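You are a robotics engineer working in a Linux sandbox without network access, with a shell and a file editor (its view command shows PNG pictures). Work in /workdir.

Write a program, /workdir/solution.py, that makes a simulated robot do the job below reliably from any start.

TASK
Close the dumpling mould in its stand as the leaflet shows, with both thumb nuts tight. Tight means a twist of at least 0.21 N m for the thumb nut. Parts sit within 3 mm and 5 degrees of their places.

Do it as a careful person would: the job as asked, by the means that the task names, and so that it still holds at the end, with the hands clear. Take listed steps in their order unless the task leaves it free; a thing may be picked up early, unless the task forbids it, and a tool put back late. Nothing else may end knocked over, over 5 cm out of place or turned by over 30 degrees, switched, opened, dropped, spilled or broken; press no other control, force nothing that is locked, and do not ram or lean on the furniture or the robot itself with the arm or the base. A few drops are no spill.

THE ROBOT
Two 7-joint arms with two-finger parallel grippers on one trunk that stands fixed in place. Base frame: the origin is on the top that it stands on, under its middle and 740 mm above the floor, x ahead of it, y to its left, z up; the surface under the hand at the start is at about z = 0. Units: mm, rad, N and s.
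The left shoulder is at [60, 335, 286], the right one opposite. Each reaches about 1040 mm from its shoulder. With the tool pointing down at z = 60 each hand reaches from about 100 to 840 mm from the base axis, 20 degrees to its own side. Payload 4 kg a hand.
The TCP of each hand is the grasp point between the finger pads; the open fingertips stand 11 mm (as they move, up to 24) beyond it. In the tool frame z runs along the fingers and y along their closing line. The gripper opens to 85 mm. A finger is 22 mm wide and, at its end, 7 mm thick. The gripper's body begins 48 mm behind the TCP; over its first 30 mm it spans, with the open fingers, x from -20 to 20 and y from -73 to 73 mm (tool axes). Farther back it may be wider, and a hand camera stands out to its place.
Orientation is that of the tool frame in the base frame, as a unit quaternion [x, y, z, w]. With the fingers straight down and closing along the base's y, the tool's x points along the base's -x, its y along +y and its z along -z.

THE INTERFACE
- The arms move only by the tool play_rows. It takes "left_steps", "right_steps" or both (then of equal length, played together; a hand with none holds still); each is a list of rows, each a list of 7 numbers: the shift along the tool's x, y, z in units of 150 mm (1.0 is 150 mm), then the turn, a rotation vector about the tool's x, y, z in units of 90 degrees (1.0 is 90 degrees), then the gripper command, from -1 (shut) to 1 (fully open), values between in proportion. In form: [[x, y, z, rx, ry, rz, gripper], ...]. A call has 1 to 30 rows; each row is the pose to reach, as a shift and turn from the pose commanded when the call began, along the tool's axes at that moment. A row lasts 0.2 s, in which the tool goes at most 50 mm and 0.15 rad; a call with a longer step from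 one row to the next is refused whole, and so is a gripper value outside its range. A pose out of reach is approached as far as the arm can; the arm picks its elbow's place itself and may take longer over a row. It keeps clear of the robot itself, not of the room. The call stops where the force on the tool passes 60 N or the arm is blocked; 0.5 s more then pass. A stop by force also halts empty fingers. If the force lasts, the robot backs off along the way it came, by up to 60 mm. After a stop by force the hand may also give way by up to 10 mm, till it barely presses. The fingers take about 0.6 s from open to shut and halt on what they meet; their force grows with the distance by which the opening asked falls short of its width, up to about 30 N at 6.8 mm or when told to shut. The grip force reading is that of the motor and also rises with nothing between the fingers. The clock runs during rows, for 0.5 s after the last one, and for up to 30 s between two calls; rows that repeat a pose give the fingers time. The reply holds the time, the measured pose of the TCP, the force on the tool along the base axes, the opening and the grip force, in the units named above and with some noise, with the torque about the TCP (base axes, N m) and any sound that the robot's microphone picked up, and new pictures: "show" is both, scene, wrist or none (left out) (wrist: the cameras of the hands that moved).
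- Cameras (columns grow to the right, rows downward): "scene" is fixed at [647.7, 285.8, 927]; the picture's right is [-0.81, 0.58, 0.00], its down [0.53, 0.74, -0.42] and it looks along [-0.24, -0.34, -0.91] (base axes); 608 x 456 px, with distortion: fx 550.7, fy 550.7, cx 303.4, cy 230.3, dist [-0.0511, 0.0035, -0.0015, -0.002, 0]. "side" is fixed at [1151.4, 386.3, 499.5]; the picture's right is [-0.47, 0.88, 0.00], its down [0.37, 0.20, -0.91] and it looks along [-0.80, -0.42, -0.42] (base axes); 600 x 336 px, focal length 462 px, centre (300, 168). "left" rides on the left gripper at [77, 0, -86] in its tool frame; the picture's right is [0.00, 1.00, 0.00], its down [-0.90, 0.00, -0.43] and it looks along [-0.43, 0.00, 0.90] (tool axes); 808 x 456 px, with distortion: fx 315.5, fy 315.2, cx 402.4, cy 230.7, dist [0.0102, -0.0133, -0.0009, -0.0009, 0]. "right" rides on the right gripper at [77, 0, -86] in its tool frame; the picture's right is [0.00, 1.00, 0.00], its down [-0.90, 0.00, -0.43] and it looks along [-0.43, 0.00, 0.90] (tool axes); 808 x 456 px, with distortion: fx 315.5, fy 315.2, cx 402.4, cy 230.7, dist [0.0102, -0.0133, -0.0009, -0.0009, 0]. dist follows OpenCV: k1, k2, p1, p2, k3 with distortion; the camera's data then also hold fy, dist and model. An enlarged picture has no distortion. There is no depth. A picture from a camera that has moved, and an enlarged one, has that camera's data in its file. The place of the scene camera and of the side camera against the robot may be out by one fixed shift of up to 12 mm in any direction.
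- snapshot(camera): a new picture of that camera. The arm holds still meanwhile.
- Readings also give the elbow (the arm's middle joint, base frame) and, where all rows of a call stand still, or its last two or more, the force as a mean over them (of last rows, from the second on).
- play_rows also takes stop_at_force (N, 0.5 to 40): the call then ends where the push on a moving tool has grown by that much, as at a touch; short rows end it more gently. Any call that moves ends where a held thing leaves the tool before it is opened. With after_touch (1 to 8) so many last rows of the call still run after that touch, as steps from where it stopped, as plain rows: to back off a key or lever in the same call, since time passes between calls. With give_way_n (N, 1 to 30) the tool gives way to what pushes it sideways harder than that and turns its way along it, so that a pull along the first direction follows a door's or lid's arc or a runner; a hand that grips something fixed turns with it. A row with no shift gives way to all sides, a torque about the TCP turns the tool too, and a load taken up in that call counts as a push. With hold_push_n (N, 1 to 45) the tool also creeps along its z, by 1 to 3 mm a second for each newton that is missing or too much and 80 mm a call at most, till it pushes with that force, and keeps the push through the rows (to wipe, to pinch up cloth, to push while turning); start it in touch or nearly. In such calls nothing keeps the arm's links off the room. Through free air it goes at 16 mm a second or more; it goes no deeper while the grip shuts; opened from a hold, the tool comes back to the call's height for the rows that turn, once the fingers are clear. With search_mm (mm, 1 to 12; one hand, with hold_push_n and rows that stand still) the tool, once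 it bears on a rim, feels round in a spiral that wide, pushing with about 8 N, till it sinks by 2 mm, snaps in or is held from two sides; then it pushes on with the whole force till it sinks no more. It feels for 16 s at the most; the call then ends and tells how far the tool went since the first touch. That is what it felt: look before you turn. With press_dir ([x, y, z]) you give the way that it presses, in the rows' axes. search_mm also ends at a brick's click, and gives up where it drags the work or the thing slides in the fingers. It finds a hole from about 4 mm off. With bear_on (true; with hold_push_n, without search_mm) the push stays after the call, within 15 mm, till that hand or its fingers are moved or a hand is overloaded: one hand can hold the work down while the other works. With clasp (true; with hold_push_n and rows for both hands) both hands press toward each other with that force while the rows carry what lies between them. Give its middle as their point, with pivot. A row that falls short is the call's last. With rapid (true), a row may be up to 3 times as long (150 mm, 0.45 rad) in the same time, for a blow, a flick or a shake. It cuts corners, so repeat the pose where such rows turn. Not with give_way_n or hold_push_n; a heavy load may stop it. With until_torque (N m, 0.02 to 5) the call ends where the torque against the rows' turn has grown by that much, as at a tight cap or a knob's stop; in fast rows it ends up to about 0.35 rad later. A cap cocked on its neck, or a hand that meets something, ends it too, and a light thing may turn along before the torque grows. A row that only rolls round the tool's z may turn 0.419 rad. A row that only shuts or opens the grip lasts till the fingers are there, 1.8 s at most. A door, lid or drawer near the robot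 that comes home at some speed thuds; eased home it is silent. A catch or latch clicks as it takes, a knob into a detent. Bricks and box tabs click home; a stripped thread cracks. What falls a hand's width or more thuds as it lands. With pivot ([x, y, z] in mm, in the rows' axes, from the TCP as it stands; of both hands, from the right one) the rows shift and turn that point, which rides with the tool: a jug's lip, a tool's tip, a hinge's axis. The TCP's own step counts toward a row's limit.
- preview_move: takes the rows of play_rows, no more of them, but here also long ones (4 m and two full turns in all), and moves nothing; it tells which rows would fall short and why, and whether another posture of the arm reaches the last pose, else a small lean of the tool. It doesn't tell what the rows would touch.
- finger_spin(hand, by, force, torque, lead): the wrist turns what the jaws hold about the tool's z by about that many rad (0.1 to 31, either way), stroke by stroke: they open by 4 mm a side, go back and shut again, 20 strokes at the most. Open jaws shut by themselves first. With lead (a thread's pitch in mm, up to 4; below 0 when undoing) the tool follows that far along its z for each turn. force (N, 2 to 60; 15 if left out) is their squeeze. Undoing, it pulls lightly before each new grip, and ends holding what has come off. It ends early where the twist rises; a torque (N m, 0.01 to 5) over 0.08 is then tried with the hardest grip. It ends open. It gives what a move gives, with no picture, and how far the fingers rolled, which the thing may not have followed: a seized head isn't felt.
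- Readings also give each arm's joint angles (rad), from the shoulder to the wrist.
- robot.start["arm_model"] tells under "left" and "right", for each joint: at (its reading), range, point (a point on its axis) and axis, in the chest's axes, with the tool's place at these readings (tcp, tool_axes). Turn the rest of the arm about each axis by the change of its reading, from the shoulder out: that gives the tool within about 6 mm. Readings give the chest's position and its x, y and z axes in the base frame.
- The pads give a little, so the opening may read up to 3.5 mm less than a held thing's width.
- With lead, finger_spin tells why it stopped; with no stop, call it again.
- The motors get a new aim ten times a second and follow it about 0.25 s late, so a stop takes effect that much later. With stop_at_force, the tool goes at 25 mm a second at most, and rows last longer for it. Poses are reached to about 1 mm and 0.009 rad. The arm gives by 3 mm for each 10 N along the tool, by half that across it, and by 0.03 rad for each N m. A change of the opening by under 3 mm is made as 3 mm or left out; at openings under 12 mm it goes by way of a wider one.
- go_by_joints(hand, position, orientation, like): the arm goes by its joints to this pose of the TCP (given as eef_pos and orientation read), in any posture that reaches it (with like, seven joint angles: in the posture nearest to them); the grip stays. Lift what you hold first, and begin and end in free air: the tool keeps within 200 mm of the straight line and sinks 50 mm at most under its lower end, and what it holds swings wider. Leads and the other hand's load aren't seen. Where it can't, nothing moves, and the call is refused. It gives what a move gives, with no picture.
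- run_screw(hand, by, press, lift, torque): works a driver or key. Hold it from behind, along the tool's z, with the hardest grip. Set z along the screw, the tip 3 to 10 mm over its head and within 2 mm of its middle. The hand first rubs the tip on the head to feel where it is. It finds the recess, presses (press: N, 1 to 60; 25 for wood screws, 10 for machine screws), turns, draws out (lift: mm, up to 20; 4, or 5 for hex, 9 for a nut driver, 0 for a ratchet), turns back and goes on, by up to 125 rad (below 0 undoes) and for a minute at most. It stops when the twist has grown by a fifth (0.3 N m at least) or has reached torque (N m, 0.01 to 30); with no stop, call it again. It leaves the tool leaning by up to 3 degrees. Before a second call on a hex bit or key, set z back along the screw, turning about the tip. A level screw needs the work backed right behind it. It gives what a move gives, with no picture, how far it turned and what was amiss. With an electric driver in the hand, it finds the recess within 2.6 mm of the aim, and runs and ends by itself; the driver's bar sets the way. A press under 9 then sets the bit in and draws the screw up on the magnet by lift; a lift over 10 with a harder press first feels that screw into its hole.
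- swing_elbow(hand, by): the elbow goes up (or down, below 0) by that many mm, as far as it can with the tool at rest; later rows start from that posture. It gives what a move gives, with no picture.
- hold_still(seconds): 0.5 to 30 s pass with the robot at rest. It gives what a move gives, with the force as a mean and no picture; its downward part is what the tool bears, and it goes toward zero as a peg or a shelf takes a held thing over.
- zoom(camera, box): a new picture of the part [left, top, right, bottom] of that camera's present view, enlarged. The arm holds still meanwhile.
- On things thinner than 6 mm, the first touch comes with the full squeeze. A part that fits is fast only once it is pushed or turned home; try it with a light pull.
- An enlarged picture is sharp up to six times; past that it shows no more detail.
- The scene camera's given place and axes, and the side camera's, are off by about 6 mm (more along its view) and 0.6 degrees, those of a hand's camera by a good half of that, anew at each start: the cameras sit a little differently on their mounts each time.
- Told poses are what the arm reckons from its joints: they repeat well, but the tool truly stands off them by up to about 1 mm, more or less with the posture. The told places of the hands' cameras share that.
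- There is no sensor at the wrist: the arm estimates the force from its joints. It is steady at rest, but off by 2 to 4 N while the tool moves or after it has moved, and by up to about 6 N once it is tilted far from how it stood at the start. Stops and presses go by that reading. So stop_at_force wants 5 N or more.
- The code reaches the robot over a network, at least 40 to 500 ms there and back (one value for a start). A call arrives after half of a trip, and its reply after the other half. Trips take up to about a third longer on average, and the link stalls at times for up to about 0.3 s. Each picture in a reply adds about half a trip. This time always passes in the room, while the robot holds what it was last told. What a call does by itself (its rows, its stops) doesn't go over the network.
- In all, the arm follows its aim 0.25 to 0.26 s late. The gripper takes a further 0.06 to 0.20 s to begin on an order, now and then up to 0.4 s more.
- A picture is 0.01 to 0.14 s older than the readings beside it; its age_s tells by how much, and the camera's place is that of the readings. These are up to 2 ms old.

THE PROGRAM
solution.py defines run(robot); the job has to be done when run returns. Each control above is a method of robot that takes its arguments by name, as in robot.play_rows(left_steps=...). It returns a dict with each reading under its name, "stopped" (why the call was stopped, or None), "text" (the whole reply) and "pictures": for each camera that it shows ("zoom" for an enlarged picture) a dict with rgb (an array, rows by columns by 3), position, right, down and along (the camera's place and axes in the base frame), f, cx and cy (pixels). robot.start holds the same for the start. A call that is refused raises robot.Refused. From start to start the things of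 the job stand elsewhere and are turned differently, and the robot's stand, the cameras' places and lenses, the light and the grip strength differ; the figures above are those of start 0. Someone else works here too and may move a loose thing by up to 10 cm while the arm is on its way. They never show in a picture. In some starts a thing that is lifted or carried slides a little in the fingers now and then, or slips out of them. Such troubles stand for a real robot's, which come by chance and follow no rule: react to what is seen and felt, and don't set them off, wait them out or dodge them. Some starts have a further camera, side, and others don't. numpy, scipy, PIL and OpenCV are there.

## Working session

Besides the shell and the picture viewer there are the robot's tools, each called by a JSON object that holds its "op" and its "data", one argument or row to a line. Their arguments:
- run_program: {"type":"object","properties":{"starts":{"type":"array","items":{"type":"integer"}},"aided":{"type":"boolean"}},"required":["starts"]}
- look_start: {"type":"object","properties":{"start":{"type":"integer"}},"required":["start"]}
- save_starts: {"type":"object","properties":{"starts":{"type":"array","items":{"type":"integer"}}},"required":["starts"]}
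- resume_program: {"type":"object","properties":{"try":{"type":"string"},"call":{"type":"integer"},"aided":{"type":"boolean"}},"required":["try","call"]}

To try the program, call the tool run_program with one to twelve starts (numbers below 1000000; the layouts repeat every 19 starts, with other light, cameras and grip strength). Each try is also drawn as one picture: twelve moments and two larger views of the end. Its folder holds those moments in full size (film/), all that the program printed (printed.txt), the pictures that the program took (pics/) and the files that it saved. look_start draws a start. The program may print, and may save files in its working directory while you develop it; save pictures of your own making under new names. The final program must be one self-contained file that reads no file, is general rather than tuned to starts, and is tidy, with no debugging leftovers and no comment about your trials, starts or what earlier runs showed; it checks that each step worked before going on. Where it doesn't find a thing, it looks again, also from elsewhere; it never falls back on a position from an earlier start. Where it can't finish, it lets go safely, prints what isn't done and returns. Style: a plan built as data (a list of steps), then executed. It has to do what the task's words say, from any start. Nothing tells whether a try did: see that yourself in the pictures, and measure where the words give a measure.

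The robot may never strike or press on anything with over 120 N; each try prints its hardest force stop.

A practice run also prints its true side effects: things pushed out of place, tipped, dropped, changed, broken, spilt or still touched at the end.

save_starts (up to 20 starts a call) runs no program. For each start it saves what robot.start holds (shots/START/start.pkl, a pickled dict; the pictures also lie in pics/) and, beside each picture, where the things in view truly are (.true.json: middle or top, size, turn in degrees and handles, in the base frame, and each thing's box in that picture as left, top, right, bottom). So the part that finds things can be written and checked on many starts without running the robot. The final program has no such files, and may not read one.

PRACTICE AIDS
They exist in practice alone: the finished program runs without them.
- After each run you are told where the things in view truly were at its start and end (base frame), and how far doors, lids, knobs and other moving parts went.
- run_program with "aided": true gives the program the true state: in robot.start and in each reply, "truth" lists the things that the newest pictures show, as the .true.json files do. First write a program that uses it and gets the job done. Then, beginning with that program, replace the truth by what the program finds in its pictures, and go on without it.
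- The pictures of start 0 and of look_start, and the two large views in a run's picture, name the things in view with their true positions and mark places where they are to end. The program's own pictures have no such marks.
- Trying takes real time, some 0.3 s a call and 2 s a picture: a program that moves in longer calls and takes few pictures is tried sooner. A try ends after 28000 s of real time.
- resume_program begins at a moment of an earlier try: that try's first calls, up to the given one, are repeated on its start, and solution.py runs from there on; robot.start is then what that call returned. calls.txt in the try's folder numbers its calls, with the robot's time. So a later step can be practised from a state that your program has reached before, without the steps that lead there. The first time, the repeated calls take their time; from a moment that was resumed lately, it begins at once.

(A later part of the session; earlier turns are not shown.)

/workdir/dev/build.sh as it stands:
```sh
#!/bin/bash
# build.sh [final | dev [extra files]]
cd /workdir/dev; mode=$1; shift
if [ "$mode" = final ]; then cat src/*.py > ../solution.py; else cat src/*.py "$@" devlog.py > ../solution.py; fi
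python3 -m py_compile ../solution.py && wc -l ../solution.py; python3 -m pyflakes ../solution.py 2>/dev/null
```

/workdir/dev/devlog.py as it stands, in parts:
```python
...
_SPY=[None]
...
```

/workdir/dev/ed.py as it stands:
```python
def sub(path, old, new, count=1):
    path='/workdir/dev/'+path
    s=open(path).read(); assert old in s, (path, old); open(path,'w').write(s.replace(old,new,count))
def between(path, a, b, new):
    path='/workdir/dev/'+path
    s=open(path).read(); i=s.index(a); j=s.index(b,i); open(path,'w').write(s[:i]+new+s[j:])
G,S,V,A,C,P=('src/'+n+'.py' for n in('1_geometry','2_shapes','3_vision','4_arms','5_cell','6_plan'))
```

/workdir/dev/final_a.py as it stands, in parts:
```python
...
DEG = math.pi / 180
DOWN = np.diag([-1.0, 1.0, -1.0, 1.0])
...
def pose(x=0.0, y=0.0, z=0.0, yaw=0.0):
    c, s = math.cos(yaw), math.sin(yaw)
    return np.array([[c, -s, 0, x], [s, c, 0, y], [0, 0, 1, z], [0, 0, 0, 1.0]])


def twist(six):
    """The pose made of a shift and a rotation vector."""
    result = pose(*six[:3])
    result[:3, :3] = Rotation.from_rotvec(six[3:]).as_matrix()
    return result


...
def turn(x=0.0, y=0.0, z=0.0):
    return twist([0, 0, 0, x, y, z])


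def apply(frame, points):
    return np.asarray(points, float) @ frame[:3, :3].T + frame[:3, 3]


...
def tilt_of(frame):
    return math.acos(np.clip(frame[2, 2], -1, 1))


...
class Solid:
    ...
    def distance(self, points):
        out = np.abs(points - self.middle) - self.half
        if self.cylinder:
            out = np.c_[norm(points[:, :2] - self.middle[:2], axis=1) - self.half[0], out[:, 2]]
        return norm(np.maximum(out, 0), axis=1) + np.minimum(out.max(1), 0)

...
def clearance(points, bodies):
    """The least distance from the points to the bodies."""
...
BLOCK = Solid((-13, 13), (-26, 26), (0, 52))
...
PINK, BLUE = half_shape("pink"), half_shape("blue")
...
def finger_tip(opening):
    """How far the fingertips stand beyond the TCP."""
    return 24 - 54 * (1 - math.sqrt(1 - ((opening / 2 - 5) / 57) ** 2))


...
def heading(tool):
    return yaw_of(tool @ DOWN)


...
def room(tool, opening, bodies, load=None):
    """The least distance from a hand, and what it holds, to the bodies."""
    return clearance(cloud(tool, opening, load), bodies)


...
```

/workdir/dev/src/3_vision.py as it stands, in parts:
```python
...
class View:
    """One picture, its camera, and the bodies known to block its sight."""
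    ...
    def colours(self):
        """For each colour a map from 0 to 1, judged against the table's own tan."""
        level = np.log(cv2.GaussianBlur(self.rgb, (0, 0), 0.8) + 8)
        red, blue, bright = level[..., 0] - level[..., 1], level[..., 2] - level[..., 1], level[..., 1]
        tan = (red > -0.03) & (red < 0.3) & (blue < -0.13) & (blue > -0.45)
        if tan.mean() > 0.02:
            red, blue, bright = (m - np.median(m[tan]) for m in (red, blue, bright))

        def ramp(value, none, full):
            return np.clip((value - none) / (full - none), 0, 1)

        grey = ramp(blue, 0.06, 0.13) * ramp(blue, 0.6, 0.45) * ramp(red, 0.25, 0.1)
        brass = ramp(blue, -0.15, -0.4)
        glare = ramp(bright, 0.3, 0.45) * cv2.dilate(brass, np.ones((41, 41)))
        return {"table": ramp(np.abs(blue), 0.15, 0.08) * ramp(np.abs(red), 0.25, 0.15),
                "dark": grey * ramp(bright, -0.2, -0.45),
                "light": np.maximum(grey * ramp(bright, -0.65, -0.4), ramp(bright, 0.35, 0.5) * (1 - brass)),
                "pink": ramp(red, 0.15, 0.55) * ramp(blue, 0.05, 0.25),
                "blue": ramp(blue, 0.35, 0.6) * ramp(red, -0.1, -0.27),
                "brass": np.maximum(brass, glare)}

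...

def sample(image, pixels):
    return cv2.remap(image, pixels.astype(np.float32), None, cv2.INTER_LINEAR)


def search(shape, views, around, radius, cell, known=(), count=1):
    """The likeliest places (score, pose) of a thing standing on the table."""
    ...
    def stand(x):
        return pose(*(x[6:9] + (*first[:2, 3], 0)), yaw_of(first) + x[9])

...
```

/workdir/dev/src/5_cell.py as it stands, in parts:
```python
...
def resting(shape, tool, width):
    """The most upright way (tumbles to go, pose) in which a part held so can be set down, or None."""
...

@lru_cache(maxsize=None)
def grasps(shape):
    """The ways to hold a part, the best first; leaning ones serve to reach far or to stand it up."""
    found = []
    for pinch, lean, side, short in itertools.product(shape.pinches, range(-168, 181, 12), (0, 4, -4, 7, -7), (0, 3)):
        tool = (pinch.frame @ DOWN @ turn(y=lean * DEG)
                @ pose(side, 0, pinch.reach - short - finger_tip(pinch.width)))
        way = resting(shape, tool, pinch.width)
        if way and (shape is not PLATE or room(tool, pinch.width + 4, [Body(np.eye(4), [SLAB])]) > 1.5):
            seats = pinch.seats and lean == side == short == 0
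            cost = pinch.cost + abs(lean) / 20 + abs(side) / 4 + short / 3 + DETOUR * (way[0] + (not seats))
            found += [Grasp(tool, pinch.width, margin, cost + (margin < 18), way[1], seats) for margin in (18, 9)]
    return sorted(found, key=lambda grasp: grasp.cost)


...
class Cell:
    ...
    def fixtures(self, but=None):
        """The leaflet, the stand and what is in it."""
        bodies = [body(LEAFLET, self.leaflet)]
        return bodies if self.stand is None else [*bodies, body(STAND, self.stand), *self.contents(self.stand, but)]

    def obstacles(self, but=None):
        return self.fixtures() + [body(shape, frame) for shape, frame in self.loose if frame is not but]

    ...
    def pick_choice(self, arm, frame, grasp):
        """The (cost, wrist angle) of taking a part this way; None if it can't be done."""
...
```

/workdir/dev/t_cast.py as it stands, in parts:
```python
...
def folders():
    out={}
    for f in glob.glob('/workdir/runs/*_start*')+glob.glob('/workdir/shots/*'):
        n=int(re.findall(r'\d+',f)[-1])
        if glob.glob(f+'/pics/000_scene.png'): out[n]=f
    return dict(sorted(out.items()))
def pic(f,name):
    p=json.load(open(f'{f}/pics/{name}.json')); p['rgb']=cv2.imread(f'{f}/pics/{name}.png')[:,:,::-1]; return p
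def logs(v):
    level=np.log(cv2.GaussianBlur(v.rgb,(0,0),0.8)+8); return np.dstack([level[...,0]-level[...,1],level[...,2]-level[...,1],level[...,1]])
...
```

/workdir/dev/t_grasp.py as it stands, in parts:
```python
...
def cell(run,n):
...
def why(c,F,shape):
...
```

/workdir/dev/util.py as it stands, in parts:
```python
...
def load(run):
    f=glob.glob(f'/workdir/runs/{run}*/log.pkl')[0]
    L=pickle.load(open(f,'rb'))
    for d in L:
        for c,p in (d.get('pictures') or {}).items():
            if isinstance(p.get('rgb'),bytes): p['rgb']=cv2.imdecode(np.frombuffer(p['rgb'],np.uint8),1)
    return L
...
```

```bash
cd /workdir/dev; cat > t_tone.py <<'EOF'
from t_cast import *
import random
def old(L):
    red,blue=L[...,0],L[...,1]; tan=(red>-0.03)&(red<0.3)&(blue<-0.13)&(blue>-0.45)
    return (np.median(L[tan],0) if tan.mean()>0.02 else np.zeros(3)),tan.mean()
def new(L):
    t=L[::4,::4].reshape(-1,3); t=t[t[:,1]>-0.5]
    tone=np.median(t[t[:,1]<=np.percentile(t[:,1],10)],0)
    for _ in range(4): tone=np.median(t[(np.abs(t-tone)[:,:2]<(0.15,0.09)).all(1)],0)
    return tone
if __name__=='__main__':
    fs=glob.glob('/workdir/runs/03[012]*/pics/*.png')+glob.glob('/workdir/runs/02[789]*/pics/*.png'); fs=[f for f in fs if 'side' not in f]; random.seed(0); random.shuffle(fs); print(len(fs))
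    R=[]
    for f in fs[:5000]:
        class V: rgb=cv2.imread(f)[:,:,::-1].astype('f4')
        L=logs(V); o,m=old(L); R.append((f,*(new(L)-o),m))
    A=np.array([r[1:] for r in R]); np.set_printoptions(precision=3); print(np.percentile(A,[0,0.1,1,5,50,95,99,99.9,100],axis=0))
    o=np.argsort(-np.abs(A[:,:3]/(1,1,3)).max(1)); o=[i for i in o if 'start307' not in R[i][0]][:24]; ims=[]
    for i in o:
        print(R[i][0][14:],A[i]); im=cv2.resize(cv2.imread(R[i][0]),(390,220),interpolation=cv2.INTER_AREA); ims.append(im)
    cv2.imwrite('/workdir/pics/a.png',np.vstack([np.hstack(ims[k:k+4]) for k in range(0,24,4)]))
EOF
time python3 t_tone.py
```

```text
6497
[[-0.059 -0.119 -0.033  0.003]
 [-0.05  -0.104 -0.025  0.012]
 [-0.002 -0.004 -0.005  0.396]
 [-0.001 -0.001 -0.002  0.493]
 [ 0.    -0.     0.     0.685]
 [ 0.001  0.001  0.006  0.809]
 [ 0.003  0.003  0.015  0.867]
 [ 0.004  0.008  4.744  0.915]
 [ 0.005  0.011  4.978  0.935]]
030_start242/pics/072_right.png [-0.004  0.011  0.065  0.524]
028_start242/pics/257_left.png [ 0.004 -0.004  0.046  0.858]
027_start222/pics/168_right.png [-0.002  0.008  0.041  0.622]
030_start242/pics/426_right.png [-0.004  0.008  0.04   0.538]
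031_start1004/pics/141_left.png [ 0.005 -0.005  0.04   0.743]
030_start242/pics/413_right.png [-0.003  0.003  0.039  0.634]
032_start300/pics/158_right.png [ 0.001 -0.001  0.034  0.723]
029_start242/pics/393_left.png [ 0.003 -0.006 -0.033  0.712]
031_start1004/pics/136_left.png [ 0.004 -0.005  0.033  0.733]
029_start242/pics/389_left.png [ 0.004 -0.008 -0.032  0.7  ]
030_start242/pics/461_right.png [-0.002  0.004  0.031  0.63 ]
030_start242/pics/462_right.png [-0.002  0.004  0.031  0.631]
032_start301/pics/218_right.png [ 0.001 -0.002  0.029  0.489]
032_start304/pics/304_right.png [ 0.003 -0.004  0.029  0.65 ]
027_start210/pics/217_left.png [-0.006  0.005  0.028  0.662]
029_start3/pics/087_left.png [-0.006  0.009  0.013  0.645]
030_start242/pics/369_right.png [-0.005  0.004  0.028  0.643]
028_start242/pics/464_left.png [ 0.003 -0.004 -0.028  0.694]
031_start1004/pics/145_left.png [ 0.003 -0.005  0.027  0.771]
032_start304/pics/185_right.png [ 0.001 -0.001  0.027  0.679]
028_start234/pics/217_left.png [-0.004  0.009  0.005  0.614]
028_start242/pics/344_left.png [ 0.003 -0.003 -0.027  0.694]
032_start301/pics/211_right.png [ 0.001 -0.001  0.026  0.498]
028_start242/pics/424_left.png [ 0.003 -0.003 -0.025  0.691]
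real	2m51.365s
user	2m44.133s
sys	0m3.257s
```

View /workdir/pics/a.png

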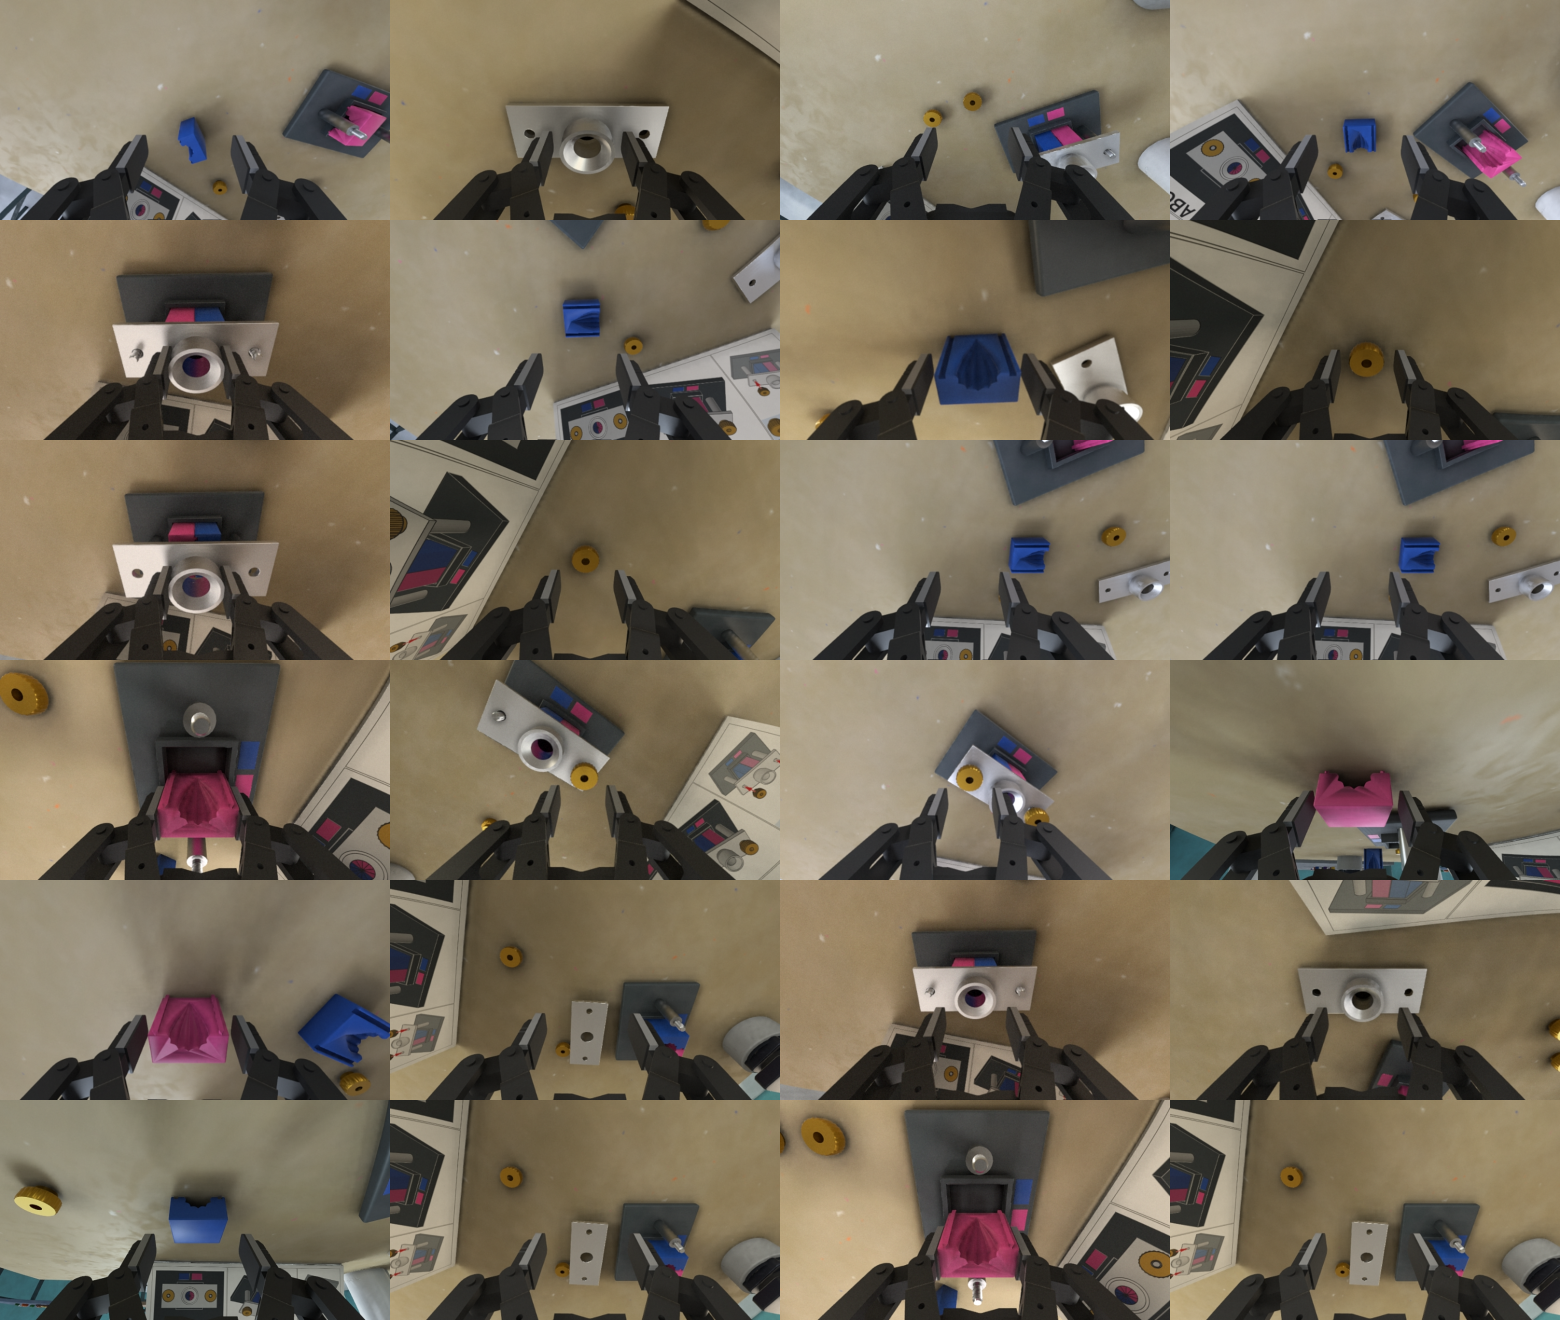

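```bash
cd /workdir/dev; python3 - <<'EOF'
from ed import *
sub(V, """        red, blue, bright = level[..., 0] - level[..., 1], level[..., 2] - level[..., 1], level[..., 1]
        tan = (red > -0.03) & (red < 0.3) & (blue < -0.13) & (blue > -0.45)
        if tan.mean() > 0.02:
            red, blue, bright = (m - np.median(m[tan]) for m in (red, blue, bright))
""", """        tones = np.dstack([level[..., 0] - level[..., 1], level[..., 2] - level[..., 1], level[..., 1]])
        red, blue, bright = cv2.split(tones - table_tone(tones[::4, ::4].reshape(-1, 3)))
""")
sub(V, """def sample(image, pixels):""", '''def table_tone(tones):
    """The table's (red, blue, bright) among a picture's: it is the yellowest common tone, brass aside."""
    tones = tones[tones[:, 1] > -0.55]
    tone = np.median(tones[tones[:, 1] <= np.percentile(tones[:, 1], 10)], 0)
    for _ in range(4):
        tone = np.median(tones[(np.abs(tones - tone)[:, :2] < (0.15, 0.09)).all(1)], 0)
    return tone


def sample(image, pixels):''')
EOF
./build.sh final; grep -n -A28 "INJECTED drop of the blue" ../runs/032_start310/trace.txt | tail -32 | cut -c1-240; cat t_grasp.py; cat t_pic.py
```

```text
1769 ../solution.py
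133:  [113 t194] reach(right) !! INJECTED drop of the blue half at [355.5  -39.7  124.1  -50.67   0.11]
134:  [113 t194] insert(right, blue half) !! INJECTED drop of the blue half at [355.5  -39.7  124.1  -50.67   0.11]
135:  [113 t194] place(blue half) !! INJECTED drop of the blue half at [355.5  -39.7  124.1  -50.67   0.11]
136:Could not slide the blue half down beside it: INJECTED drop of the blue half at [355.5  -39.7  124.1  -50.67   0.11].
137-  [115 t197] recover(None) -> None 
138-  [118 t200] reach(right) -> True at [365.1  -50.6  144.7  -50.67   0.16] q [ 0.37  0.51 -0.52  1.85  0.32  0.87  1.22] droop 10 gap 10.1
139-    best_of -> Fit([356.71 -40.15  15.56 -50.57   0.13] q0.38 n35) (0.1s)
140-    blot -> (0.00, [381.22 -30.34  20.  ]) (0.0s)
141-  [119 t200] has_got_in(blue half) -> False 
142-  [121 t205] reach(right) -> True at [365.   -51.1  144.9    0.11   0.23] q [ 0.23  0.56 -0.74  1.85  0.47  0.91  1.96] droop 22 gap 49.9
143-    best_of -> Fit([584.83 -69.65   0.    -0.     0.  ] q0.74 n59) (0.1s)
144-    best_of -> Fit([564.72 -62.63  -0.    -0.     0.  ] q0.40 n32) (0.0s)
145-    best_of -> Fit([447.6  11.9   0.    0.    0. ] q0.00 n0) (0.0s)
146-  [122 t205] refresh(_, [365.1 -50.6]) -> ((thumb nut, [584.83 -69.65   0.    -0.     0.  ])) 
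147-  [122 t205] inspect(right, blue half, [365.1 -50.6   0.    0.    0. ]) -> None 
148-    blot -> (0.70, [369.1 -30.6  20. ]) (0.0s)
149-  [125 t208] reach(right) -> True at [369.5  -30.3  144.8    0.     0.23] q [ 0.28  0.59 -0.73  1.79  0.48  0.94  1.93] droop 23 gap 49.9
150-    best_of -> Fit([584.54 -69.57   0.01  -0.     0.  ] q0.76 n61) (0.1s)
151-    best_of -> Fit([563.93 -64.43  17.    44.88 180.  ] q0.30 n32) (0.1s)
152-    best_of -> Fit([451.13  31.8   -0.    -0.     0.  ] q0.41 n7) (0.0s)
153-  [126 t208] refresh(_, [369.1 -30.6]) -> ((thumb nut, [584.54 -69.57   0.01  -0.     0.  ])) 
154-  [126 t208] inspect(right, blue half, [369.1  -30.6    0.     0.04   0.  ]) -> None 
155-  [128 t211] reach(right) -> True at [298.7  -31.3  145.2    0.11   0.26] q [ 0.35  0.5  -0.76  1.95  0.45  0.86  1.8 ] droop 19 gap 70.1
156-  [131 t216] reach(right) -> True at [369.3   40.1  144.9  -90.16   0.36] q [ 0.68  0.6  -0.3   1.61  0.21  0.96  0.52] droop 5 gap 70.1
157-  [134 t221] reach(right) -> True at [ 439.3   -30.8   145.1  -179.66    0.26] q [ 0.73  0.57  0.11  1.63 -0.07  0.94 -0.6 ] droop 0 gap 70.1
158-  [137 t225] reach(right) -> True at [ 368.8  -100.7   145.5    89.84    0.11] q [ 1.05  0.42  0.56  1.97 -0.3   0.83 -1.9 ] droop 7 gap 70.1
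159-    blot -> (0.51, [357.1 -30.6  58. ]) (0.2s)
160-    locate -> (0.92, [359.1  -23.6   25.   -11.95   0.  ]) (2.3s)
161-      truth [([360.0, -24.0, 53.0], -13.0, 3)] mine [359.1 -23.6  51. ] up [0. 0. 1.]
162-  [138 t225] study(right, blue half, [369.1 -30.6  20. ], [365.1 -50.6   0.    0.    0. ]) -> [359.1  -23.6   25.   -11.95   0.  ] 
163-  [138 t225] approach(blue half, [359.1  -23.6   25.   -11.95   0.  ]) !! there is no way to take hold of the blue half
164-  [138 t225] place(blue half) !! there is no way to take hold of the blue half
import sys,re,glob,collections; sys.path.insert(0,'/workdir'); import solution as S, numpy as np, pickle
np.set_printoptions(suppress=True,precision=2,linewidth=200)
def cell(run,n):
    f='/workdir/runs/'+run; L={d['n']:d for d in pickle.load(open(f+'/log.pkl','rb'))}; st=pickle.load(open(f+'/start.pkl','rb'))
    class R: start=st
    c=S.Cell(R,S.PARTS); tx=open(f+'/trace.txt').read()
    v=list(map(float,re.search(r'find_leaflet\(\) -> \[(.*?)\]',tx)[1].split())); c.leaflet=S.pose(*v[:3],v[3]*S.DEG)
    for m in re.finditer(r'\[(\d+) t\d+\] sight_stand\(.*-> Fit\(\[(.*?)\]',tx):
        if int(m[1])<=n: v=list(map(float,m[2].split())); c.stand=S.pose(*v[:2],0,v[3]*S.DEG)
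    for a in c.arms: a.note(L[n]['state']); a.aim=a.tool
    return c,L
def frame(mid,up,shape,side=(0,0,1)):
    z=np.array(up,float); z/=np.linalg.norm(z); x=np.array(side,float); x-=z*(x@z); x/=np.linalg.norm(x); F=np.eye(4); F[:3,:3]=np.c_[x,np.cross(z,x),z]; F[:3,3]=mid; return F@S.pose(*-shape.solids[0].middle)
def why(c,F,shape):
    C=collections.Counter(); ok=[]
    for g in S.grasps(shape):
        tool=F@g.tool
        if S.tilt_of(tool@S.DOWN)>S.MOST_LEAN: continue
        if not S.is_open(F,g,[]): C['table']+=1; continue
        if not S.is_open(F,g,c.obstacles(F)): C['things']+=1; continue
        for a in c.arms:
            if not S.is_open(F,g,a.neighbours): C['robot']+=1
            elif a.chain.posture(tool) is None: C['kin']+=1
            elif a.wrist_at(tool,c.obstacles(F)+a.neighbours) is None: C['limb']+=1
            elif not c.pick_choice(a,F,g): C['way']+=1
            else: C['ok']+=1; ok.append((a.hand,round(g.cost,1),round(S.tilt_of(tool@S.DOWN)/S.DEG)))
    print(dict(C),ok[:8])
if __name__=='__main__':
    c,L=cell('028_start237',100)
    for s in (1,-1): why(c,frame((176,8,13),(np.cos(2.79),np.sin(2.79),0),S.PINK,(0,0,s)),S.PINK)
import sys; from util import *
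run=sys.argv[1]; L=load(run); P=pics(L); ns=list(map(int,sys.argv[2].split(',')))
box=list(map(int,sys.argv[3].split(','))) if len(sys.argv)>3 else None
ims=[P[n][0]['rgb'] for n in ns]
if box: ims=[cv2.resize(i[box[1]:box[3],box[0]:box[2]],None,fx=box[4],fy=box[4],interpolation=cv2.INTER_CUBIC) for i in ims]
mont(ims,'a',cols=int(sys.argv[4]) if len(sys.argv)>4 else 2,labels=ns)
```

```bash
cd /workdir/dev; python3 t_pic.py 032_start310 119,129,132,135,138,122 200,60,620,400,1 3; python3 - <<'EOF'
from t_grasp import *
c,L=cell('032_start310',138); c.seated=[S.PINK_HALF]
F=S.pose(359.1,-23.6,25,-11.95*S.DEG); print(np.linalg.inv(c.stand)@F)
why(c,F,S.BLUE)
for g in S.grasps(S.BLUE):
    tool=F@g.tool
    if S.tilt_of(tool@S.DOWN)<1*S.DEG and g.margin==9: print(g.tool[:3,3],S.heading(g.tool)/S.DEG,g.width,[round(S.room(tool,g.width,[b]),1) for b in c.obstacles()],[round(S.room(tool,g.width+9,[b]),1) for b in c.obstacles()])
EOF
```

```text
[[ -0.78   0.62   0.    24.52]
 [ -0.62  -0.78   0.   -12.29]
 [  0.     0.     1.    25.  ]
 [  0.     0.     0.     1.  ]]
{'things': 1272, 'table': 24} []
[ 0.   0.  40.2] 0.0 52 [np.float64(209.6), np.float64(18.3), np.float64(-7.1)] [np.float64(206.5), np.float64(21.7), np.float64(-8.1)]
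[ 0.   0.  40.2] 180.0 52 [np.float64(209.6), np.float64(18.3), np.float64(-7.1)] [np.float64(206.5), np.float64(21.7), np.float64(-8.1)]
[ 0.   0.  43.2] 0.0 52 [np.float64(210.9), np.float64(18.3), np.float64(-7.0)] [np.float64(207.8), np.float64(21.7), np.float64(-7.5)]
[-4.   0.  40.2] 0.0 52 [np.float64(208.8), np.float64(15.7), np.float64(-4.0)] [np.float64(205.7), np.float64(19.5), np.float64(-6.6)]
[ 4.   0.  40.2] 0.0 52 [np.float64(210.3), np.float64(20.3), np.float64(-10.0)] [np.float64(207.2), np.float64(22.2), np.float64(-10.6)]
[ 0.   0.  43.2] 180.0 52 [np.float64(210.9), np.float64(18.3), np.float64(-7.0)] [np.float64(207.8), np.float64(21.7), np.float64(-7.5)]
[ 4.  -0.  40.2] 180.0 52 [np.float64(210.3), np.float64(20.3), np.float64(-10.0)] [np.float64(207.2), np.float64(22.2), np.float64(-10.6)]
[-4.   0.  40.2] 180.0 52 [np.float64(208.8), np.float64(15.7), np.float64(-4.0)] [np.float64(205.7), np.float64(19.5), np.float64(-6.6)]
[  0.  -14.   40.4] 90.0 27 [np.float64(260.7), np.float64(4.2), np.float64(-11.0)] [np.float64(260.1), np.float64(3.3), np.float64(-11.5)]
[  0.  -14.   40.4] -90.00000000000001 27 [np.float64(212.0), np.float64(4.2), np.float64(-11.0)] [np.float64(212.0), np.float64(3.3), np.float64(-11.5)]
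[ 0.  14.  40.4] 90.0 27 [np.float64(234.6), np.float64(-4.8), np.float64(9.8)] [np.float64(233.8), np.float64(-4.0), np.float64(8.1)]
[ 0.  14.  40.4] -90.00000000000001 27 [np.float64(187.9), np.float64(-4.8), np.float64(9.8)] [np.float64(187.9), np.float64(-4.0), np.float64(8.1)]
[-7.   0.  40.2] 0.0 52 [np.float64(208.3), np.float64(14.1), np.float64(-1.7)] [np.float64(205.1), np.float64(18.0), np.float64(-4.5)]
[ 7.   0.  40.2] 0.0 52 [np.float64(210.9), np.float64(20.3), np.float64(-10.1)] [np.float64(207.8), np.float64(22.2), np.float64(-12.9)]
[ 7.  -0.  40.2] 180.0 52 [np.float64(210.9), np.float64(20.3), np.float64(-10.1)] [np.float64(207.8), np.float64(22.2), np.float64(-12.9)]
[-7.   0.  40.2] 180.0 52 [np.float64(208.3), np.float64(14.1), np.float64(-1.7)] [np.float64(205.1), np.float64(18.0), np.float64(-4.5)]
[-4.   0.  43.2] 0.0 52 [np.float64(210.1), np.float64(15.7), np.float64(-4.0)] [np.float64(207.1), np.float64(19.5), np.float64(-5.1)]
[ 4.   0.  43.2] 0.0 52 [np.float64(211.6), np.float64(21.2), np.float64(-7.8)] [np.float64(208.5), np.float64(24.3), np.float64(-10.6)]
[ 4.  -0.  43.2] 180.0 52 [np.float64(211.6), np.float64(21.2), np.float64(-7.8)] [np.float64(208.5), np.float64(24.3), np.float64(-10.6)]
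[-4.   0.  43.2] 180.0 52 [np.float64(210.1), np.float64(15.7), np.float64(-4.0)] [np.float64(207.1), np.float64(19.5), np.float64(-5.1)]
[  0.  -14.   43.4] 90.0 27 [np.float64(261.7), np.float64(4.2), np.float64(-10.0)] [np.float64(261.2), np.float64(3.3), np.float64(-10.7)]
[ -0.  -18.   40.4] 90.0 27 [np.float64(264.4), np.float64(7.2), np.float64(-12.5)] [np.float64(263.8), np.float64(7.2), np.float64(-12.8)]
[  0.  -10.   40.4] 90.0 27 [np.float64(257.1), np.float64(0.5), np.float64(-8.5)] [np.float64(256.4), np.float64(-0.3), np.float64(-8.6)]
[  0.  -14.   43.4] -90.00000000000001 27 [np.float64(213.4), np.float64(4.2), np.float64(-10.0)] [np.float64(213.4), np.float64(3.3), np.float64(-10.7)]
[  0.  -10.   40.4] -90.00000000000001 27 [np.float64(208.6), np.float64(0.5), np.float64(-8.5)] [np.float64(208.6), np.float64(-0.3), np.float64(-8.6)]
[ -0.  -18.   40.4] -90.00000000000001 27 [np.float64(215.5), np.float64(7.2), np.float64(-12.5)] [np.float64(215.5), np.float64(7.2), np.float64(-12.8)]
[ 0.  14.  43.4] 90.0 27 [np.float64(235.1), np.float64(-4.8), np.float64(9.8)] [np.float64(234.4), np.float64(-4.0), np.float64(8.1)]
[-0.  10.  40.4] 90.0 27 [np.float64(238.4), np.float64(-6.1), np.float64(5.8)] [np.float64(237.7), np.float64(-4.9), np.float64(4.5)]
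[ 0.  18.  40.4] 90.0 27 [np.float64(230.7), np.float64(-5.6), np.float64(13.7)] [np.float64(230.0), np.float64(-4.6), np.float64(12.0)]
[ 0.  14.  43.4] -90.00000000000001 27 [np.float64(189.3), np.float64(-4.8), np.float64(9.8)] [np.float64(189.3), np.float64(-4.0), np.float64(8.1)]
[ 0.  18.  40.4] -90.00000000000001 27 [np.float64(184.4), np.float64(-5.6), np.float64(13.7)] [np.float64(184.4), np.float64(-4.6), np.float64(12.0)]
[-0.  10.  40.4] -90.00000000000001 27 [np.float64(191.3), np.float64(-6.1), np.float64(5.8)] [np.float64(191.3), np.float64(-4.9), np.float64(4.5)]
[-7.   0.  43.2] 0.0 52 [np.float64(209.6), np.float64(14.1), np.float64(-1.7)] [np.float64(206.5), np.float64(18.0), np.float64(-4.5)]
[ 7.   0.  43.2] 0.0 52 [np.float64(212.2), np.float64(23.3), np.float64(-10.1)] [np.float64(209.1), np.float64(25.2), np.float64(-12.9)]
[ 7.  -0.  43.2] 180.0 52 [np.float64(212.2), np.float64(23.3), np.float64(-10.1)] [np.float64(209.1), np.float64(25.2), np.float64(-12.9)]
[-7.   0.  43.2] 180.0 52 [np.float64(209.6), np.float64(14.1), np.float64(-1.7)] [np.float64(206.5), np.float64(18.0), np.float64(-4.5)]
[ -0.  -21.   40.4] 90.0 27 [np.float64(267.2), np.float64(9.9), np.float64(-11.6)] [np.float64(266.6), np.float64(10.1), np.float64(-12.2)]
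[ 0.  -7.  40.4] 90.0 27 [np.float64(254.3), np.float64(-2.1), np.float64(-6.7)] [np.float64(253.7), np.float64(-2.7), np.float64(-6.3)]
[ 0.  -7.  40.4] -90.00000000000001 27 [np.float64(206.0), np.float64(-2.1), np.float64(-6.7)] [np.float64(206.0), np.float64(-2.7), np.float64(-6.3)]
[ -0.  -21.   40.4] -90.00000000000001 27 [np.float64(218.1), np.float64(9.9), np.float64(-11.6)] [np.float64(218.1), np.float64(10.1), np.float64(-12.2)]
[-0.   7.  40.4] 90.0 27 [np.float64(241.3), np.float64(-4.8), np.float64(2.8)] [np.float64(240.6), np.float64(-4.1), np.float64(2.4)]
[ 0.  21.  40.4] 90.0 27 [np.float64(227.8), np.float64(-3.0), np.float64(16.3)] [np.float64(227.1), np.float64(-3.4), np.float64(14.9)]
[ 0.  21.  40.4] -90.00000000000001 27 [np.float64(181.8), np.float64(-3.0), np.float64(16.3)] [np.float64(181.8), np.float64(-3.4), np.float64(14.9)]
[-0.   7.  40.4] -90.00000000000001 27 [np.float64(193.9), np.float64(-4.8), np.float64(2.8)] [np.float64(193.9), np.float64(-4.1), np.float64(2.4)]
[ -0.  -18.   43.4] 90.0 27 [np.float64(265.4), np.float64(8.2), np.float64(-10.0)] [np.float64(264.8), np.float64(7.2), np.float64(-12.8)]
[  0.  -10.   43.4] 90.0 27 [np.float64(258.1), np.float64(0.5), np.float64(-8.5)] [np.float64(257.5), np.float64(-0.3), np.float64(-8.6)]
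[  0.  -10.   43.4] -90.00000000000001 27 [np.float64(210.0), np.float64(0.5), np.float64(-8.5)] [np.float64(210.0), np.float64(-0.3), np.float64(-8.6)]
[ -0.  -18.   43.4] -90.00000000000001 27 [np.float64(216.9), np.float64(8.2), np.float64(-10.0)] [np.float64(216.9), np.float64(7.2), np.float64(-12.8)]
[-0.  10.  43.4] 90.0 27 [np.float64(239.0), np.float64(-6.1), np.float64(5.8)] [np.float64(238.2), np.float64(-4.9), np.float64(4.5)]
[ 0.  18.  43.4] 90.0 27 [np.float64(231.3), np.float64(-5.6), np.float64(13.7)] [np.float64(230.5), np.float64(-4.6), np.float64(12.0)]
[ 0.  18.  43.4] -90.00000000000001 27 [np.float64(185.8), np.float64(-5.6), np.float64(13.7)] [np.float64(185.8), np.float64(-4.6), np.float64(12.0)]
[-0.  10.  43.4] -90.00000000000001 27 [np.float64(192.7), np.float64(-6.1), np.float64(5.8)] [np.float64(192.7), np.float64(-4.9), np.float64(4.5)]
[ -0.  -21.   43.4] 90.0 27 [np.float64(268.2), np.float64(11.1), np.float64(-11.5)] [np.float64(267.6), np.float64(10.1), np.float64(-12.2)]
[ 0.  -7.  43.4] 90.0 27 [np.float64(255.3), np.float64(-2.1), np.float64(-6.7)] [np.float64(254.6), np.float64(-2.7), np.float64(-6.3)]
[ 0.  -7.  43.4] -90.00000000000001 27 [np.float64(207.4), np.float64(-2.1), np.float64(-6.7)] [np.float64(207.4), np.float64(-2.7), np.float64(-6.3)]
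[ -0.  -21.   43.4] -90.00000000000001 27 [np.float64(219.5), np.float64(11.1), np.float64(-11.5)] [np.float64(219.5), np.float64(10.1), np.float64(-12.2)]
[-0.   7.  43.4] 90.0 27 [np.float64(241.9), np.float64(-4.8), np.float64(2.8)] [np.float64(241.1), np.float64(-4.1), np.float64(2.4)]
[ 0.  21.  43.4] 90.0 27 [np.float64(228.4), np.float64(-3.0), np.float64(16.3)] [np.float64(227.7), np.float64(-3.4), np.float64(14.9)]
[ 0.  21.  43.4] -90.00000000000001 27 [np.float64(183.2), np.float64(-3.0), np.float64(16.3)] [np.float64(183.2), np.float64(-3.4), np.float64(14.9)]
[-0.   7.  43.4] -90.00000000000001 27 [np.float64(195.3), np.float64(-4.8), np.float64(2.8)] [np.float64(195.3), np.float64(-4.1), np.float64(2.4)]
```

View /workdir/pics/a.png

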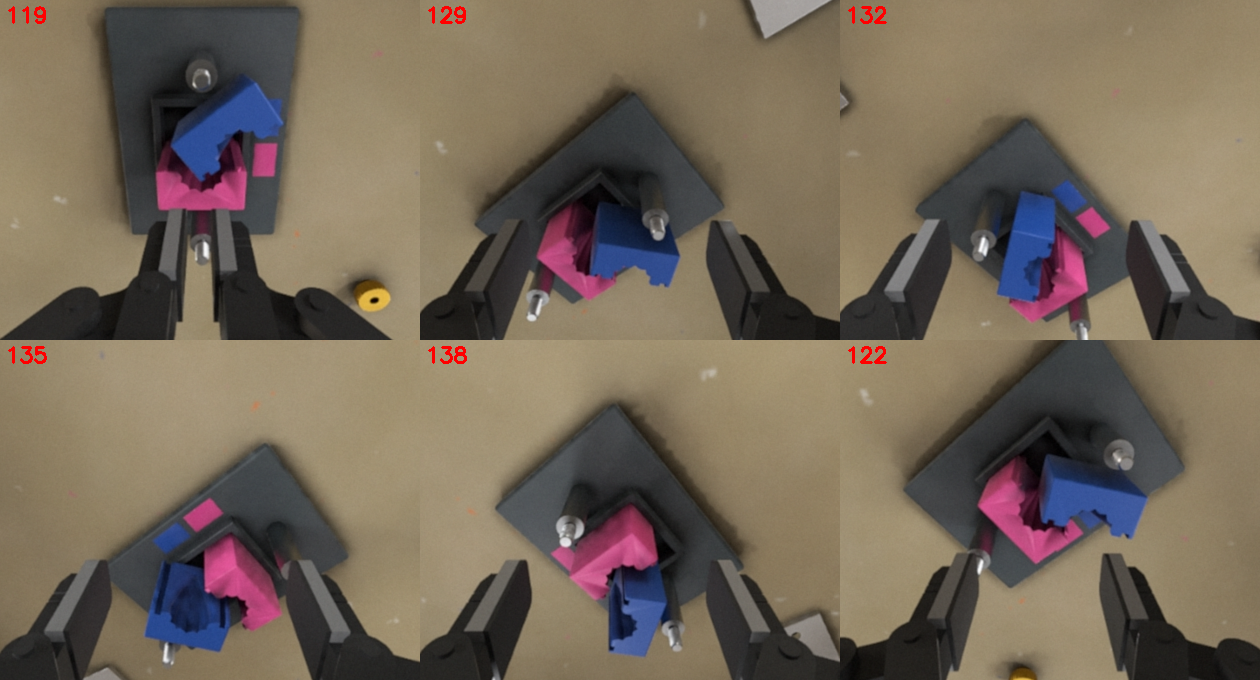

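```bash
cd /workdir/dev; cat > t_mc.py <<'EOF'
from t_grasp import *
import time, math
c,L=cell('032_start310',138); c.seated=[S.PINK_HALF]
t=time.time(); G=S.grasps(S.BLUE); print(len(G),len(S.grasps(S.NUT)),len(S.grasps(S.PLATE)),'t',time.time()-t)
def first(F,shape):
    bodies=c.obstacles(F)
    for g in S.grasps(shape):
        if S.tilt_of(F@g.tool@S.DOWN)<S.MOST_LEAN and any(c.pick_choice(a,F,g) for a in c.arms): return round(g.cost,1)
t=time.time(); print(first(S.pose(359.1,-23.6,25,-11.95*S.DEG),S.BLUE),time.time()-t)
rng=np.random.default_rng(0); out=[]; P=S.BLUE.points; fix=c.fixtures()[1:]
cube=[S.twist([0,0,0,*v]) for v in S.Rotation.create_group('O').as_rotvec()]
while len(out)<60:
    F=c.stand@S.pose(rng.uniform(5,45),rng.uniform(-35,35),110,rng.uniform(-3.14,3.14))@S.turn(*rng.normal(0,0.12,2))@cube[rng.integers(24)]@S.pose(z=-26)
    while S.clearance(S.apply(F,P),[S.TABLE,*fix])>0.5: F=S.pose(z=-1)@F
    if S.apply(F,P)[:,2].min()>28: continue
    r=first(F,S.BLUE); out.append(r)
print(sum(r is None for r in out),out)
EOF
time python3 t_mc.py; python3 - <<'EOF'
from ed import *
between(C, "    found = []\n    for pinch, lean, side, short", "        way = resting(shape, tool, pinch.width)", '''    found, leans, sides, shortfalls = [], range(-168, 181, 12), (0, 4, -4, 7, -7, 12, -12), (0, 3, 13, 23)
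    for pinch, lean, side, short in itertools.product(shape.pinches, leans, sides, shortfalls):
        tips = pinch.frame @ DOWN @ turn(y=lean * DEG) @ pose(side, 0, pinch.reach - short)
        if max(short, abs(side)) > 7 and not (shape.is_half and BLOCK.distance(apply(tips, [(0, 0, -8)]))[0] < 0.5):
            continue  # too little of the pads would bear on it
        tool = tips @ pose(z=-finger_tip(pinch.width))
''')
sub(C, "abs(side) / 4 + short / 3 +", "abs(side) / 4 + short / 2 +")
EOF
./build.sh final; time python3 t_mc.py
```

```text
5840 6408 2312 t 1.618466854095459
None 5.788035869598389
3 [18.0, 14.6, 14.0, 7.5, 9.3, 18.0, 19.6, 19.2, 10.9, 20.7, 9.2, 11.8, 15.6, None, 18.6, 8.5, 8.1, 18.6, 8.7, None, 14.0, 15.0, 15.0, 10.1, 14.0, 8.2, 18.6, 16.4, 19.6, 14.0, 7.0, 14.0, 14.0, 19.2, 14.0, 28.3, 20.1, 20.7, 7.6, 19.0, 14.0, 20.7, 14.0, 7.0, 0.0, 13.1, 11.3, 8.5, 14.0, 0.0, 8.5, 18.0, 10.9, 9.7, 28.3, 14.0, 0.0, None, 14.0, 14.0]
1771 ../solution.py
12360 6408 2312 t 2.413790464401245
17.5 12.165154933929443
0 [18.0, 13.5, 13.5, 7.5, 9.3, 18.0, 19.6, 19.2, 11.4, 20.7, 9.2, 10.5, 13.3, 17.4, 18.6, 8.5, 8.1, 18.6, 8.7, 14.5, 14.0, 15.0, 15.0, 10.1, 14.0, 8.2, 18.6, 16.4, 20.1, 14.0, 7.0, 14.0, 12.9, 19.2, 14.0, 24.7, 20.1, 20.7, 7.6, 19.0, 14.0, 20.7, 14.0, 7.0, 0.0, 13.6, 11.3, 8.5, 14.0, 0.0, 8.5, 18.0, 10.9, 9.7, 26.2, 14.0, 0.0, 24.5, 14.0, 14.0]
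real	1m34.394s
user	1m34.413s
sys	0m0.132s

real	1m17.855s
user	1m17.910s
sys	0m0.080s
```

```bash
cd /workdir/dev; python3 - <<'EOF'
from ed import *
sub(C, """        if max(short, abs(side)) > 7 and not (shape.is_half and BLOCK.distance(apply(tips, [(0, 0, -8)]))[0] < 0.5):
            continue  # too little of the pads would bear on it
""", """        by_a_corner = max(short, abs(side)) > 7
        if by_a_corner and not (shape.is_half and bearing(shape, tips, pinch.width) > 75):
            continue
""")
sub(C, """@lru_cache(maxsize=None)
def grasps(shape):""", '''def bearing(shape, tips, width):
    """The area with which the less well placed pad would bear on a part, with the fingertips at this pose."""
    x, y, z = np.meshgrid(np.arange(-10, 11, 2), (2 - width / 2, width / 2 - 2), np.arange(-29, 0, 2))
    pads = apply(tips, np.stack([x, y, z], -1).reshape(-1, 3))
    inside = np.any([solid.distance(pads) < 0 for solid in shape.figure], 0)
    return 4 * inside.reshape(2, -1).sum(1).min()


@lru_cache(maxsize=None)
def grasps(shape):''')
EOF
./build.sh final; time python3 t_mc.py; python3 - <<'EOF'
from t_grasp import *
for short,side,y in ((23,0,14),(23,12,14),(23,-12,14),(13,12,14),(13,-12,14),(0,12,14),(0,-12,14)):
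    tips=S.pose(0,y,26,90*S.DEG)@S.DOWN@S.pose(side,0,9-short); print(short,side,tips[:3,3],S.bearing(S.BLUE,tips,27))
for short,side in ((23,0),(23,12),(13,12),(0,12)):
    tips=S.pose(0,0,26)@S.DOWN@S.pose(side,0,6-short); print(short,side,tips[:3,3],S.bearing(S.BLUE,tips,52))
EOF
```

```text
1780 ../solution.py
13150 6408 2312 t 3.449894666671753
16.7 10.507617235183716
0 [18.0, 13.5, 13.5, 7.5, 9.3, 18.0, 19.6, 19.2, 11.4, 20.7, 9.2, 10.5, 13.3, 17.4, 18.6, 8.5, 8.1, 18.6, 8.7, 14.5, 14.0, 15.0, 15.0, 10.1, 14.0, 8.2, 18.6, 16.4, 20.1, 14.0, 7.0, 14.0, 12.9, 19.2, 14.0, 24.7, 20.1, 20.7, 7.6, 19.0, 14.0, 20.7, 14.0, 7.0, 0.0, 13.6, 11.3, 8.5, 14.0, 0.0, 8.5, 18.0, 10.9, 9.7, 26.2, 14.0, 0.0, 24.5, 14.0, 14.0]
23 0 [ 0. 14. 40.] 120
23 12 [-0.  2. 40.] 0
23 -12 [ 0. 26. 40.] 120
13 12 [-0.  2. 30.] 0
13 -12 [ 0. 26. 30.] 220
0 12 [-0.  2. 17.] 132
0 -12 [ 0. 26. 17.] 300
23 0 [ 0.  0. 43.] 176
23 12 [-12.   0.  43.] 96
13 12 [-12.   0.  33.] 216
0 12 [-12.   0.  20.] 360
real	1m16.802s
user	1m16.888s
sys	0m0.068s
```

```bash
cd /workdir/dev; cat > t_grain.py <<'EOF'
from t_cast import *
R=[]
for n,f in folders().items():
    for c in ('left','right','scene'):
        im=pic(f,'000_'+c)['rgb'].astype('f4'); g=im[...,1]
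        lap=cv2.filter2D(g,-1,np.array([[1,-2,1],[-2,4,-2],[1,-2,1]],'f4'))/6; m=(g>90)&(g<200)
        a=np.abs(lap[m]); noise=np.sqrt(np.mean(a[a<np.percentile(a,90)]**2))/0.79
        gx=np.abs(np.diff(g,axis=1)); big=np.abs(g[:,7:]-g[:,:-7]); gm=gx[:,3:-3]
        pk=(gm>=gx[:,2:-4])&(gm>=gx[:,4:-2])&(big>60)&(gm>8)
        R.append((n,c,noise,np.percentile(gm[pk]/big[pk],75),(im.max(2)>=254).mean()))
A=np.array([r[2:] for r in R]); print(np.percentile(A,[0,1,5,25,50,75,95,99,100],axis=0))
for k in (0,1,2):
    o=np.argsort(A[:,k]); print(k,[(R[i][0],R[i][1],round(float(A[i,k]),2)) for i in [*o[:4],*o[-6:]]])
EOF
python3 t_grain.py; cat > degrade.py <<'EOF'

# ---- picture degradation
_MODES=[dict(gain=0.55,noise=3),dict(gain=1.5),dict(cast=(1.14,1,0.87),gain=1.25),dict(cast=(0.86,1,1.14),gain=0.8),
        dict(cast=(0.88,1,0.88),blur=0.9),dict(cast=(1.12,1,1.12),noise=5),dict(blur=1.1),dict(blur=0.8,gain=0.65,noise=3),
        dict(gain=1.35,blur=0.8),dict(noise=6)]
_init=View.__init__; _MODE=[None]; _RG=np.random.default_rng(0)
def _i(self,picture,*a):
    if _MODE[0] is None:
        import os,re
        _MODE[0]=_MODES[int(round(10*_SPY[0].start['left_eef_pos'][0]+10*_SPY[0].start['right_eef_pos'][1]))%len(_MODES)] if not re.search(r'start(\d+)',os.getcwd()) else _MODES[int(re.findall(r'start(\d+)',os.getcwd())[-1])%len(_MODES)]
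        print('MODE',_MODE[0])
    m=_MODE[0]; im=np.asarray(picture['rgb'],np.float32)*m.get('gain',1)*np.float32(m.get('cast',1))
    if 'blur' in m: im=cv2.GaussianBlur(im,(0,0),m['blur'])
    im=np.clip(im+_RG.normal(0,m.get('noise',0),im.shape),0,255).round().astype('u1')
    _init(self,dict(picture,rgb=im),*a)
View.__init__=_i
EOF
```

```text
[[0.37 0.35 0.  ]
 [0.37 0.36 0.  ]
 [0.45 0.39 0.  ]
 [0.53 0.49 0.  ]
 [0.64 0.6  0.  ]
 [0.91 0.73 0.01]
 [1.17 0.82 0.05]
 [1.31 0.85 0.08]
 [1.37 0.85 0.1 ]]
0 [(17, 'right', 0.37), (112, 'right', 0.37), (417, 'left', 0.37), (101, 'right', 0.37), (1001, 'scene', 1.29), (310, 'left', 1.3), (303, 'scene', 1.31), (239, 'scene', 1.31), (110, 'scene', 1.36), (1008, 'scene', 1.37)]
1 [(1, 'right', 0.35), (12, 'left', 0.35), (413, 'left', 0.36), (9, 'right', 0.36), (105, 'right', 0.84), (222, 'scene', 0.85), (222, 'left', 0.85), (1003, 'scene', 0.85), (213, 'right', 0.85), (3, 'scene', 0.85)]
2 [(1010, 'scene', 0.0), (1009, 'scene', 0.0), (13, 'scene', 0.0), (14, 'right', 0.0), (114, 'left', 0.07), (11, 'left', 0.08), (105, 'left', 0.08), (1010, 'left', 0.09), (306, 'right', 0.1), (304, 'left', 0.1)]
```

```bash
cd /workdir/dev; python3 - <<'EOF'
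import pickle
modes=[dict(gain=0.6,noise=1.5),dict(gain=1.45),dict(cast=(1.14,1,0.87),gain=1.25),dict(cast=(0.86,1,1.14),gain=0.8),
       dict(cast=(0.88,1,0.88),blur=0.7),dict(cast=(1.12,1,1.12),noise=2),dict(blur=0.9),dict(blur=0.6,gain=0.7,noise=1.5),
       dict(gain=1.3,blur=0.6),dict(noise=3)]
T={}
for k,m in enumerate(modes):
    s=pickle.load(open(f'../shots/{400+k}/start.pkl','rb')); T[tuple(float(x) for x in (*s['left_eef_pos'],*s['right_eef_pos']))]=m
print(list(T))
open('degrade.py','w').write(f'''
# ---- picture degradation
_MODES={T!r}
_init=View.__init__; _MODE=[None]; _RG=np.random.default_rng(0)
def _i(self,picture,*a):
    if _MODE[0] is None:
        s=_SPY[0].start; me=np.r_[s['left_eef_pos'],s['right_eef_pos']]
        _MODE[0]=next((m for k,m in _MODES.items() if norm(me-k)<1),{{}}); print('MODE',_MODE[0])
    m=_MODE[0]; im=np.asarray(picture['rgb'],np.float32)*m.get('gain',1)*np.float32(m.get('cast',1))
    if 'blur' in m: im=cv2.GaussianBlur(im,(0,0),m['blur'])
    im=np.clip(im+_RG.normal(0,m.get('noise',0),im.shape),0,255).round().astype('u1')
    _init(self,dict(picture,rgb=im),*a)
View.__init__=_i
MAX_CALLS,MAX_CPU=600,500
''')
EOF
./build.sh dev degrade.py
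```

```text
[(410.5, 206.7, 346.5, 448.2, -104.9, 273.3), (416.2, 195.7, 336.1, 448.7, -98.6, 293.3), (421.9, 183.2, 325.1, 437.9, -140.7, 314.3), (416.8, 195.8, 332.9, 494.7, -224.6, 248.5), (451.2, 303.3, 286.4, 442.8, -123.8, 291.2), (438.2, 138.0, 302.0, 480.9, -253.1, 281.4), (409.6, 208.1, 316.1, 483.5, -248.7, 268.3), (465.5, 280.9, 347.8, 435.9, -144.0, 319.5), (483.4, 248.7, 269.1, 448.6, -100.5, 321.7), (423.5, 180.2, 343.5, 422.8, -182.7, 318.7)]
1901 ../solution.py
```

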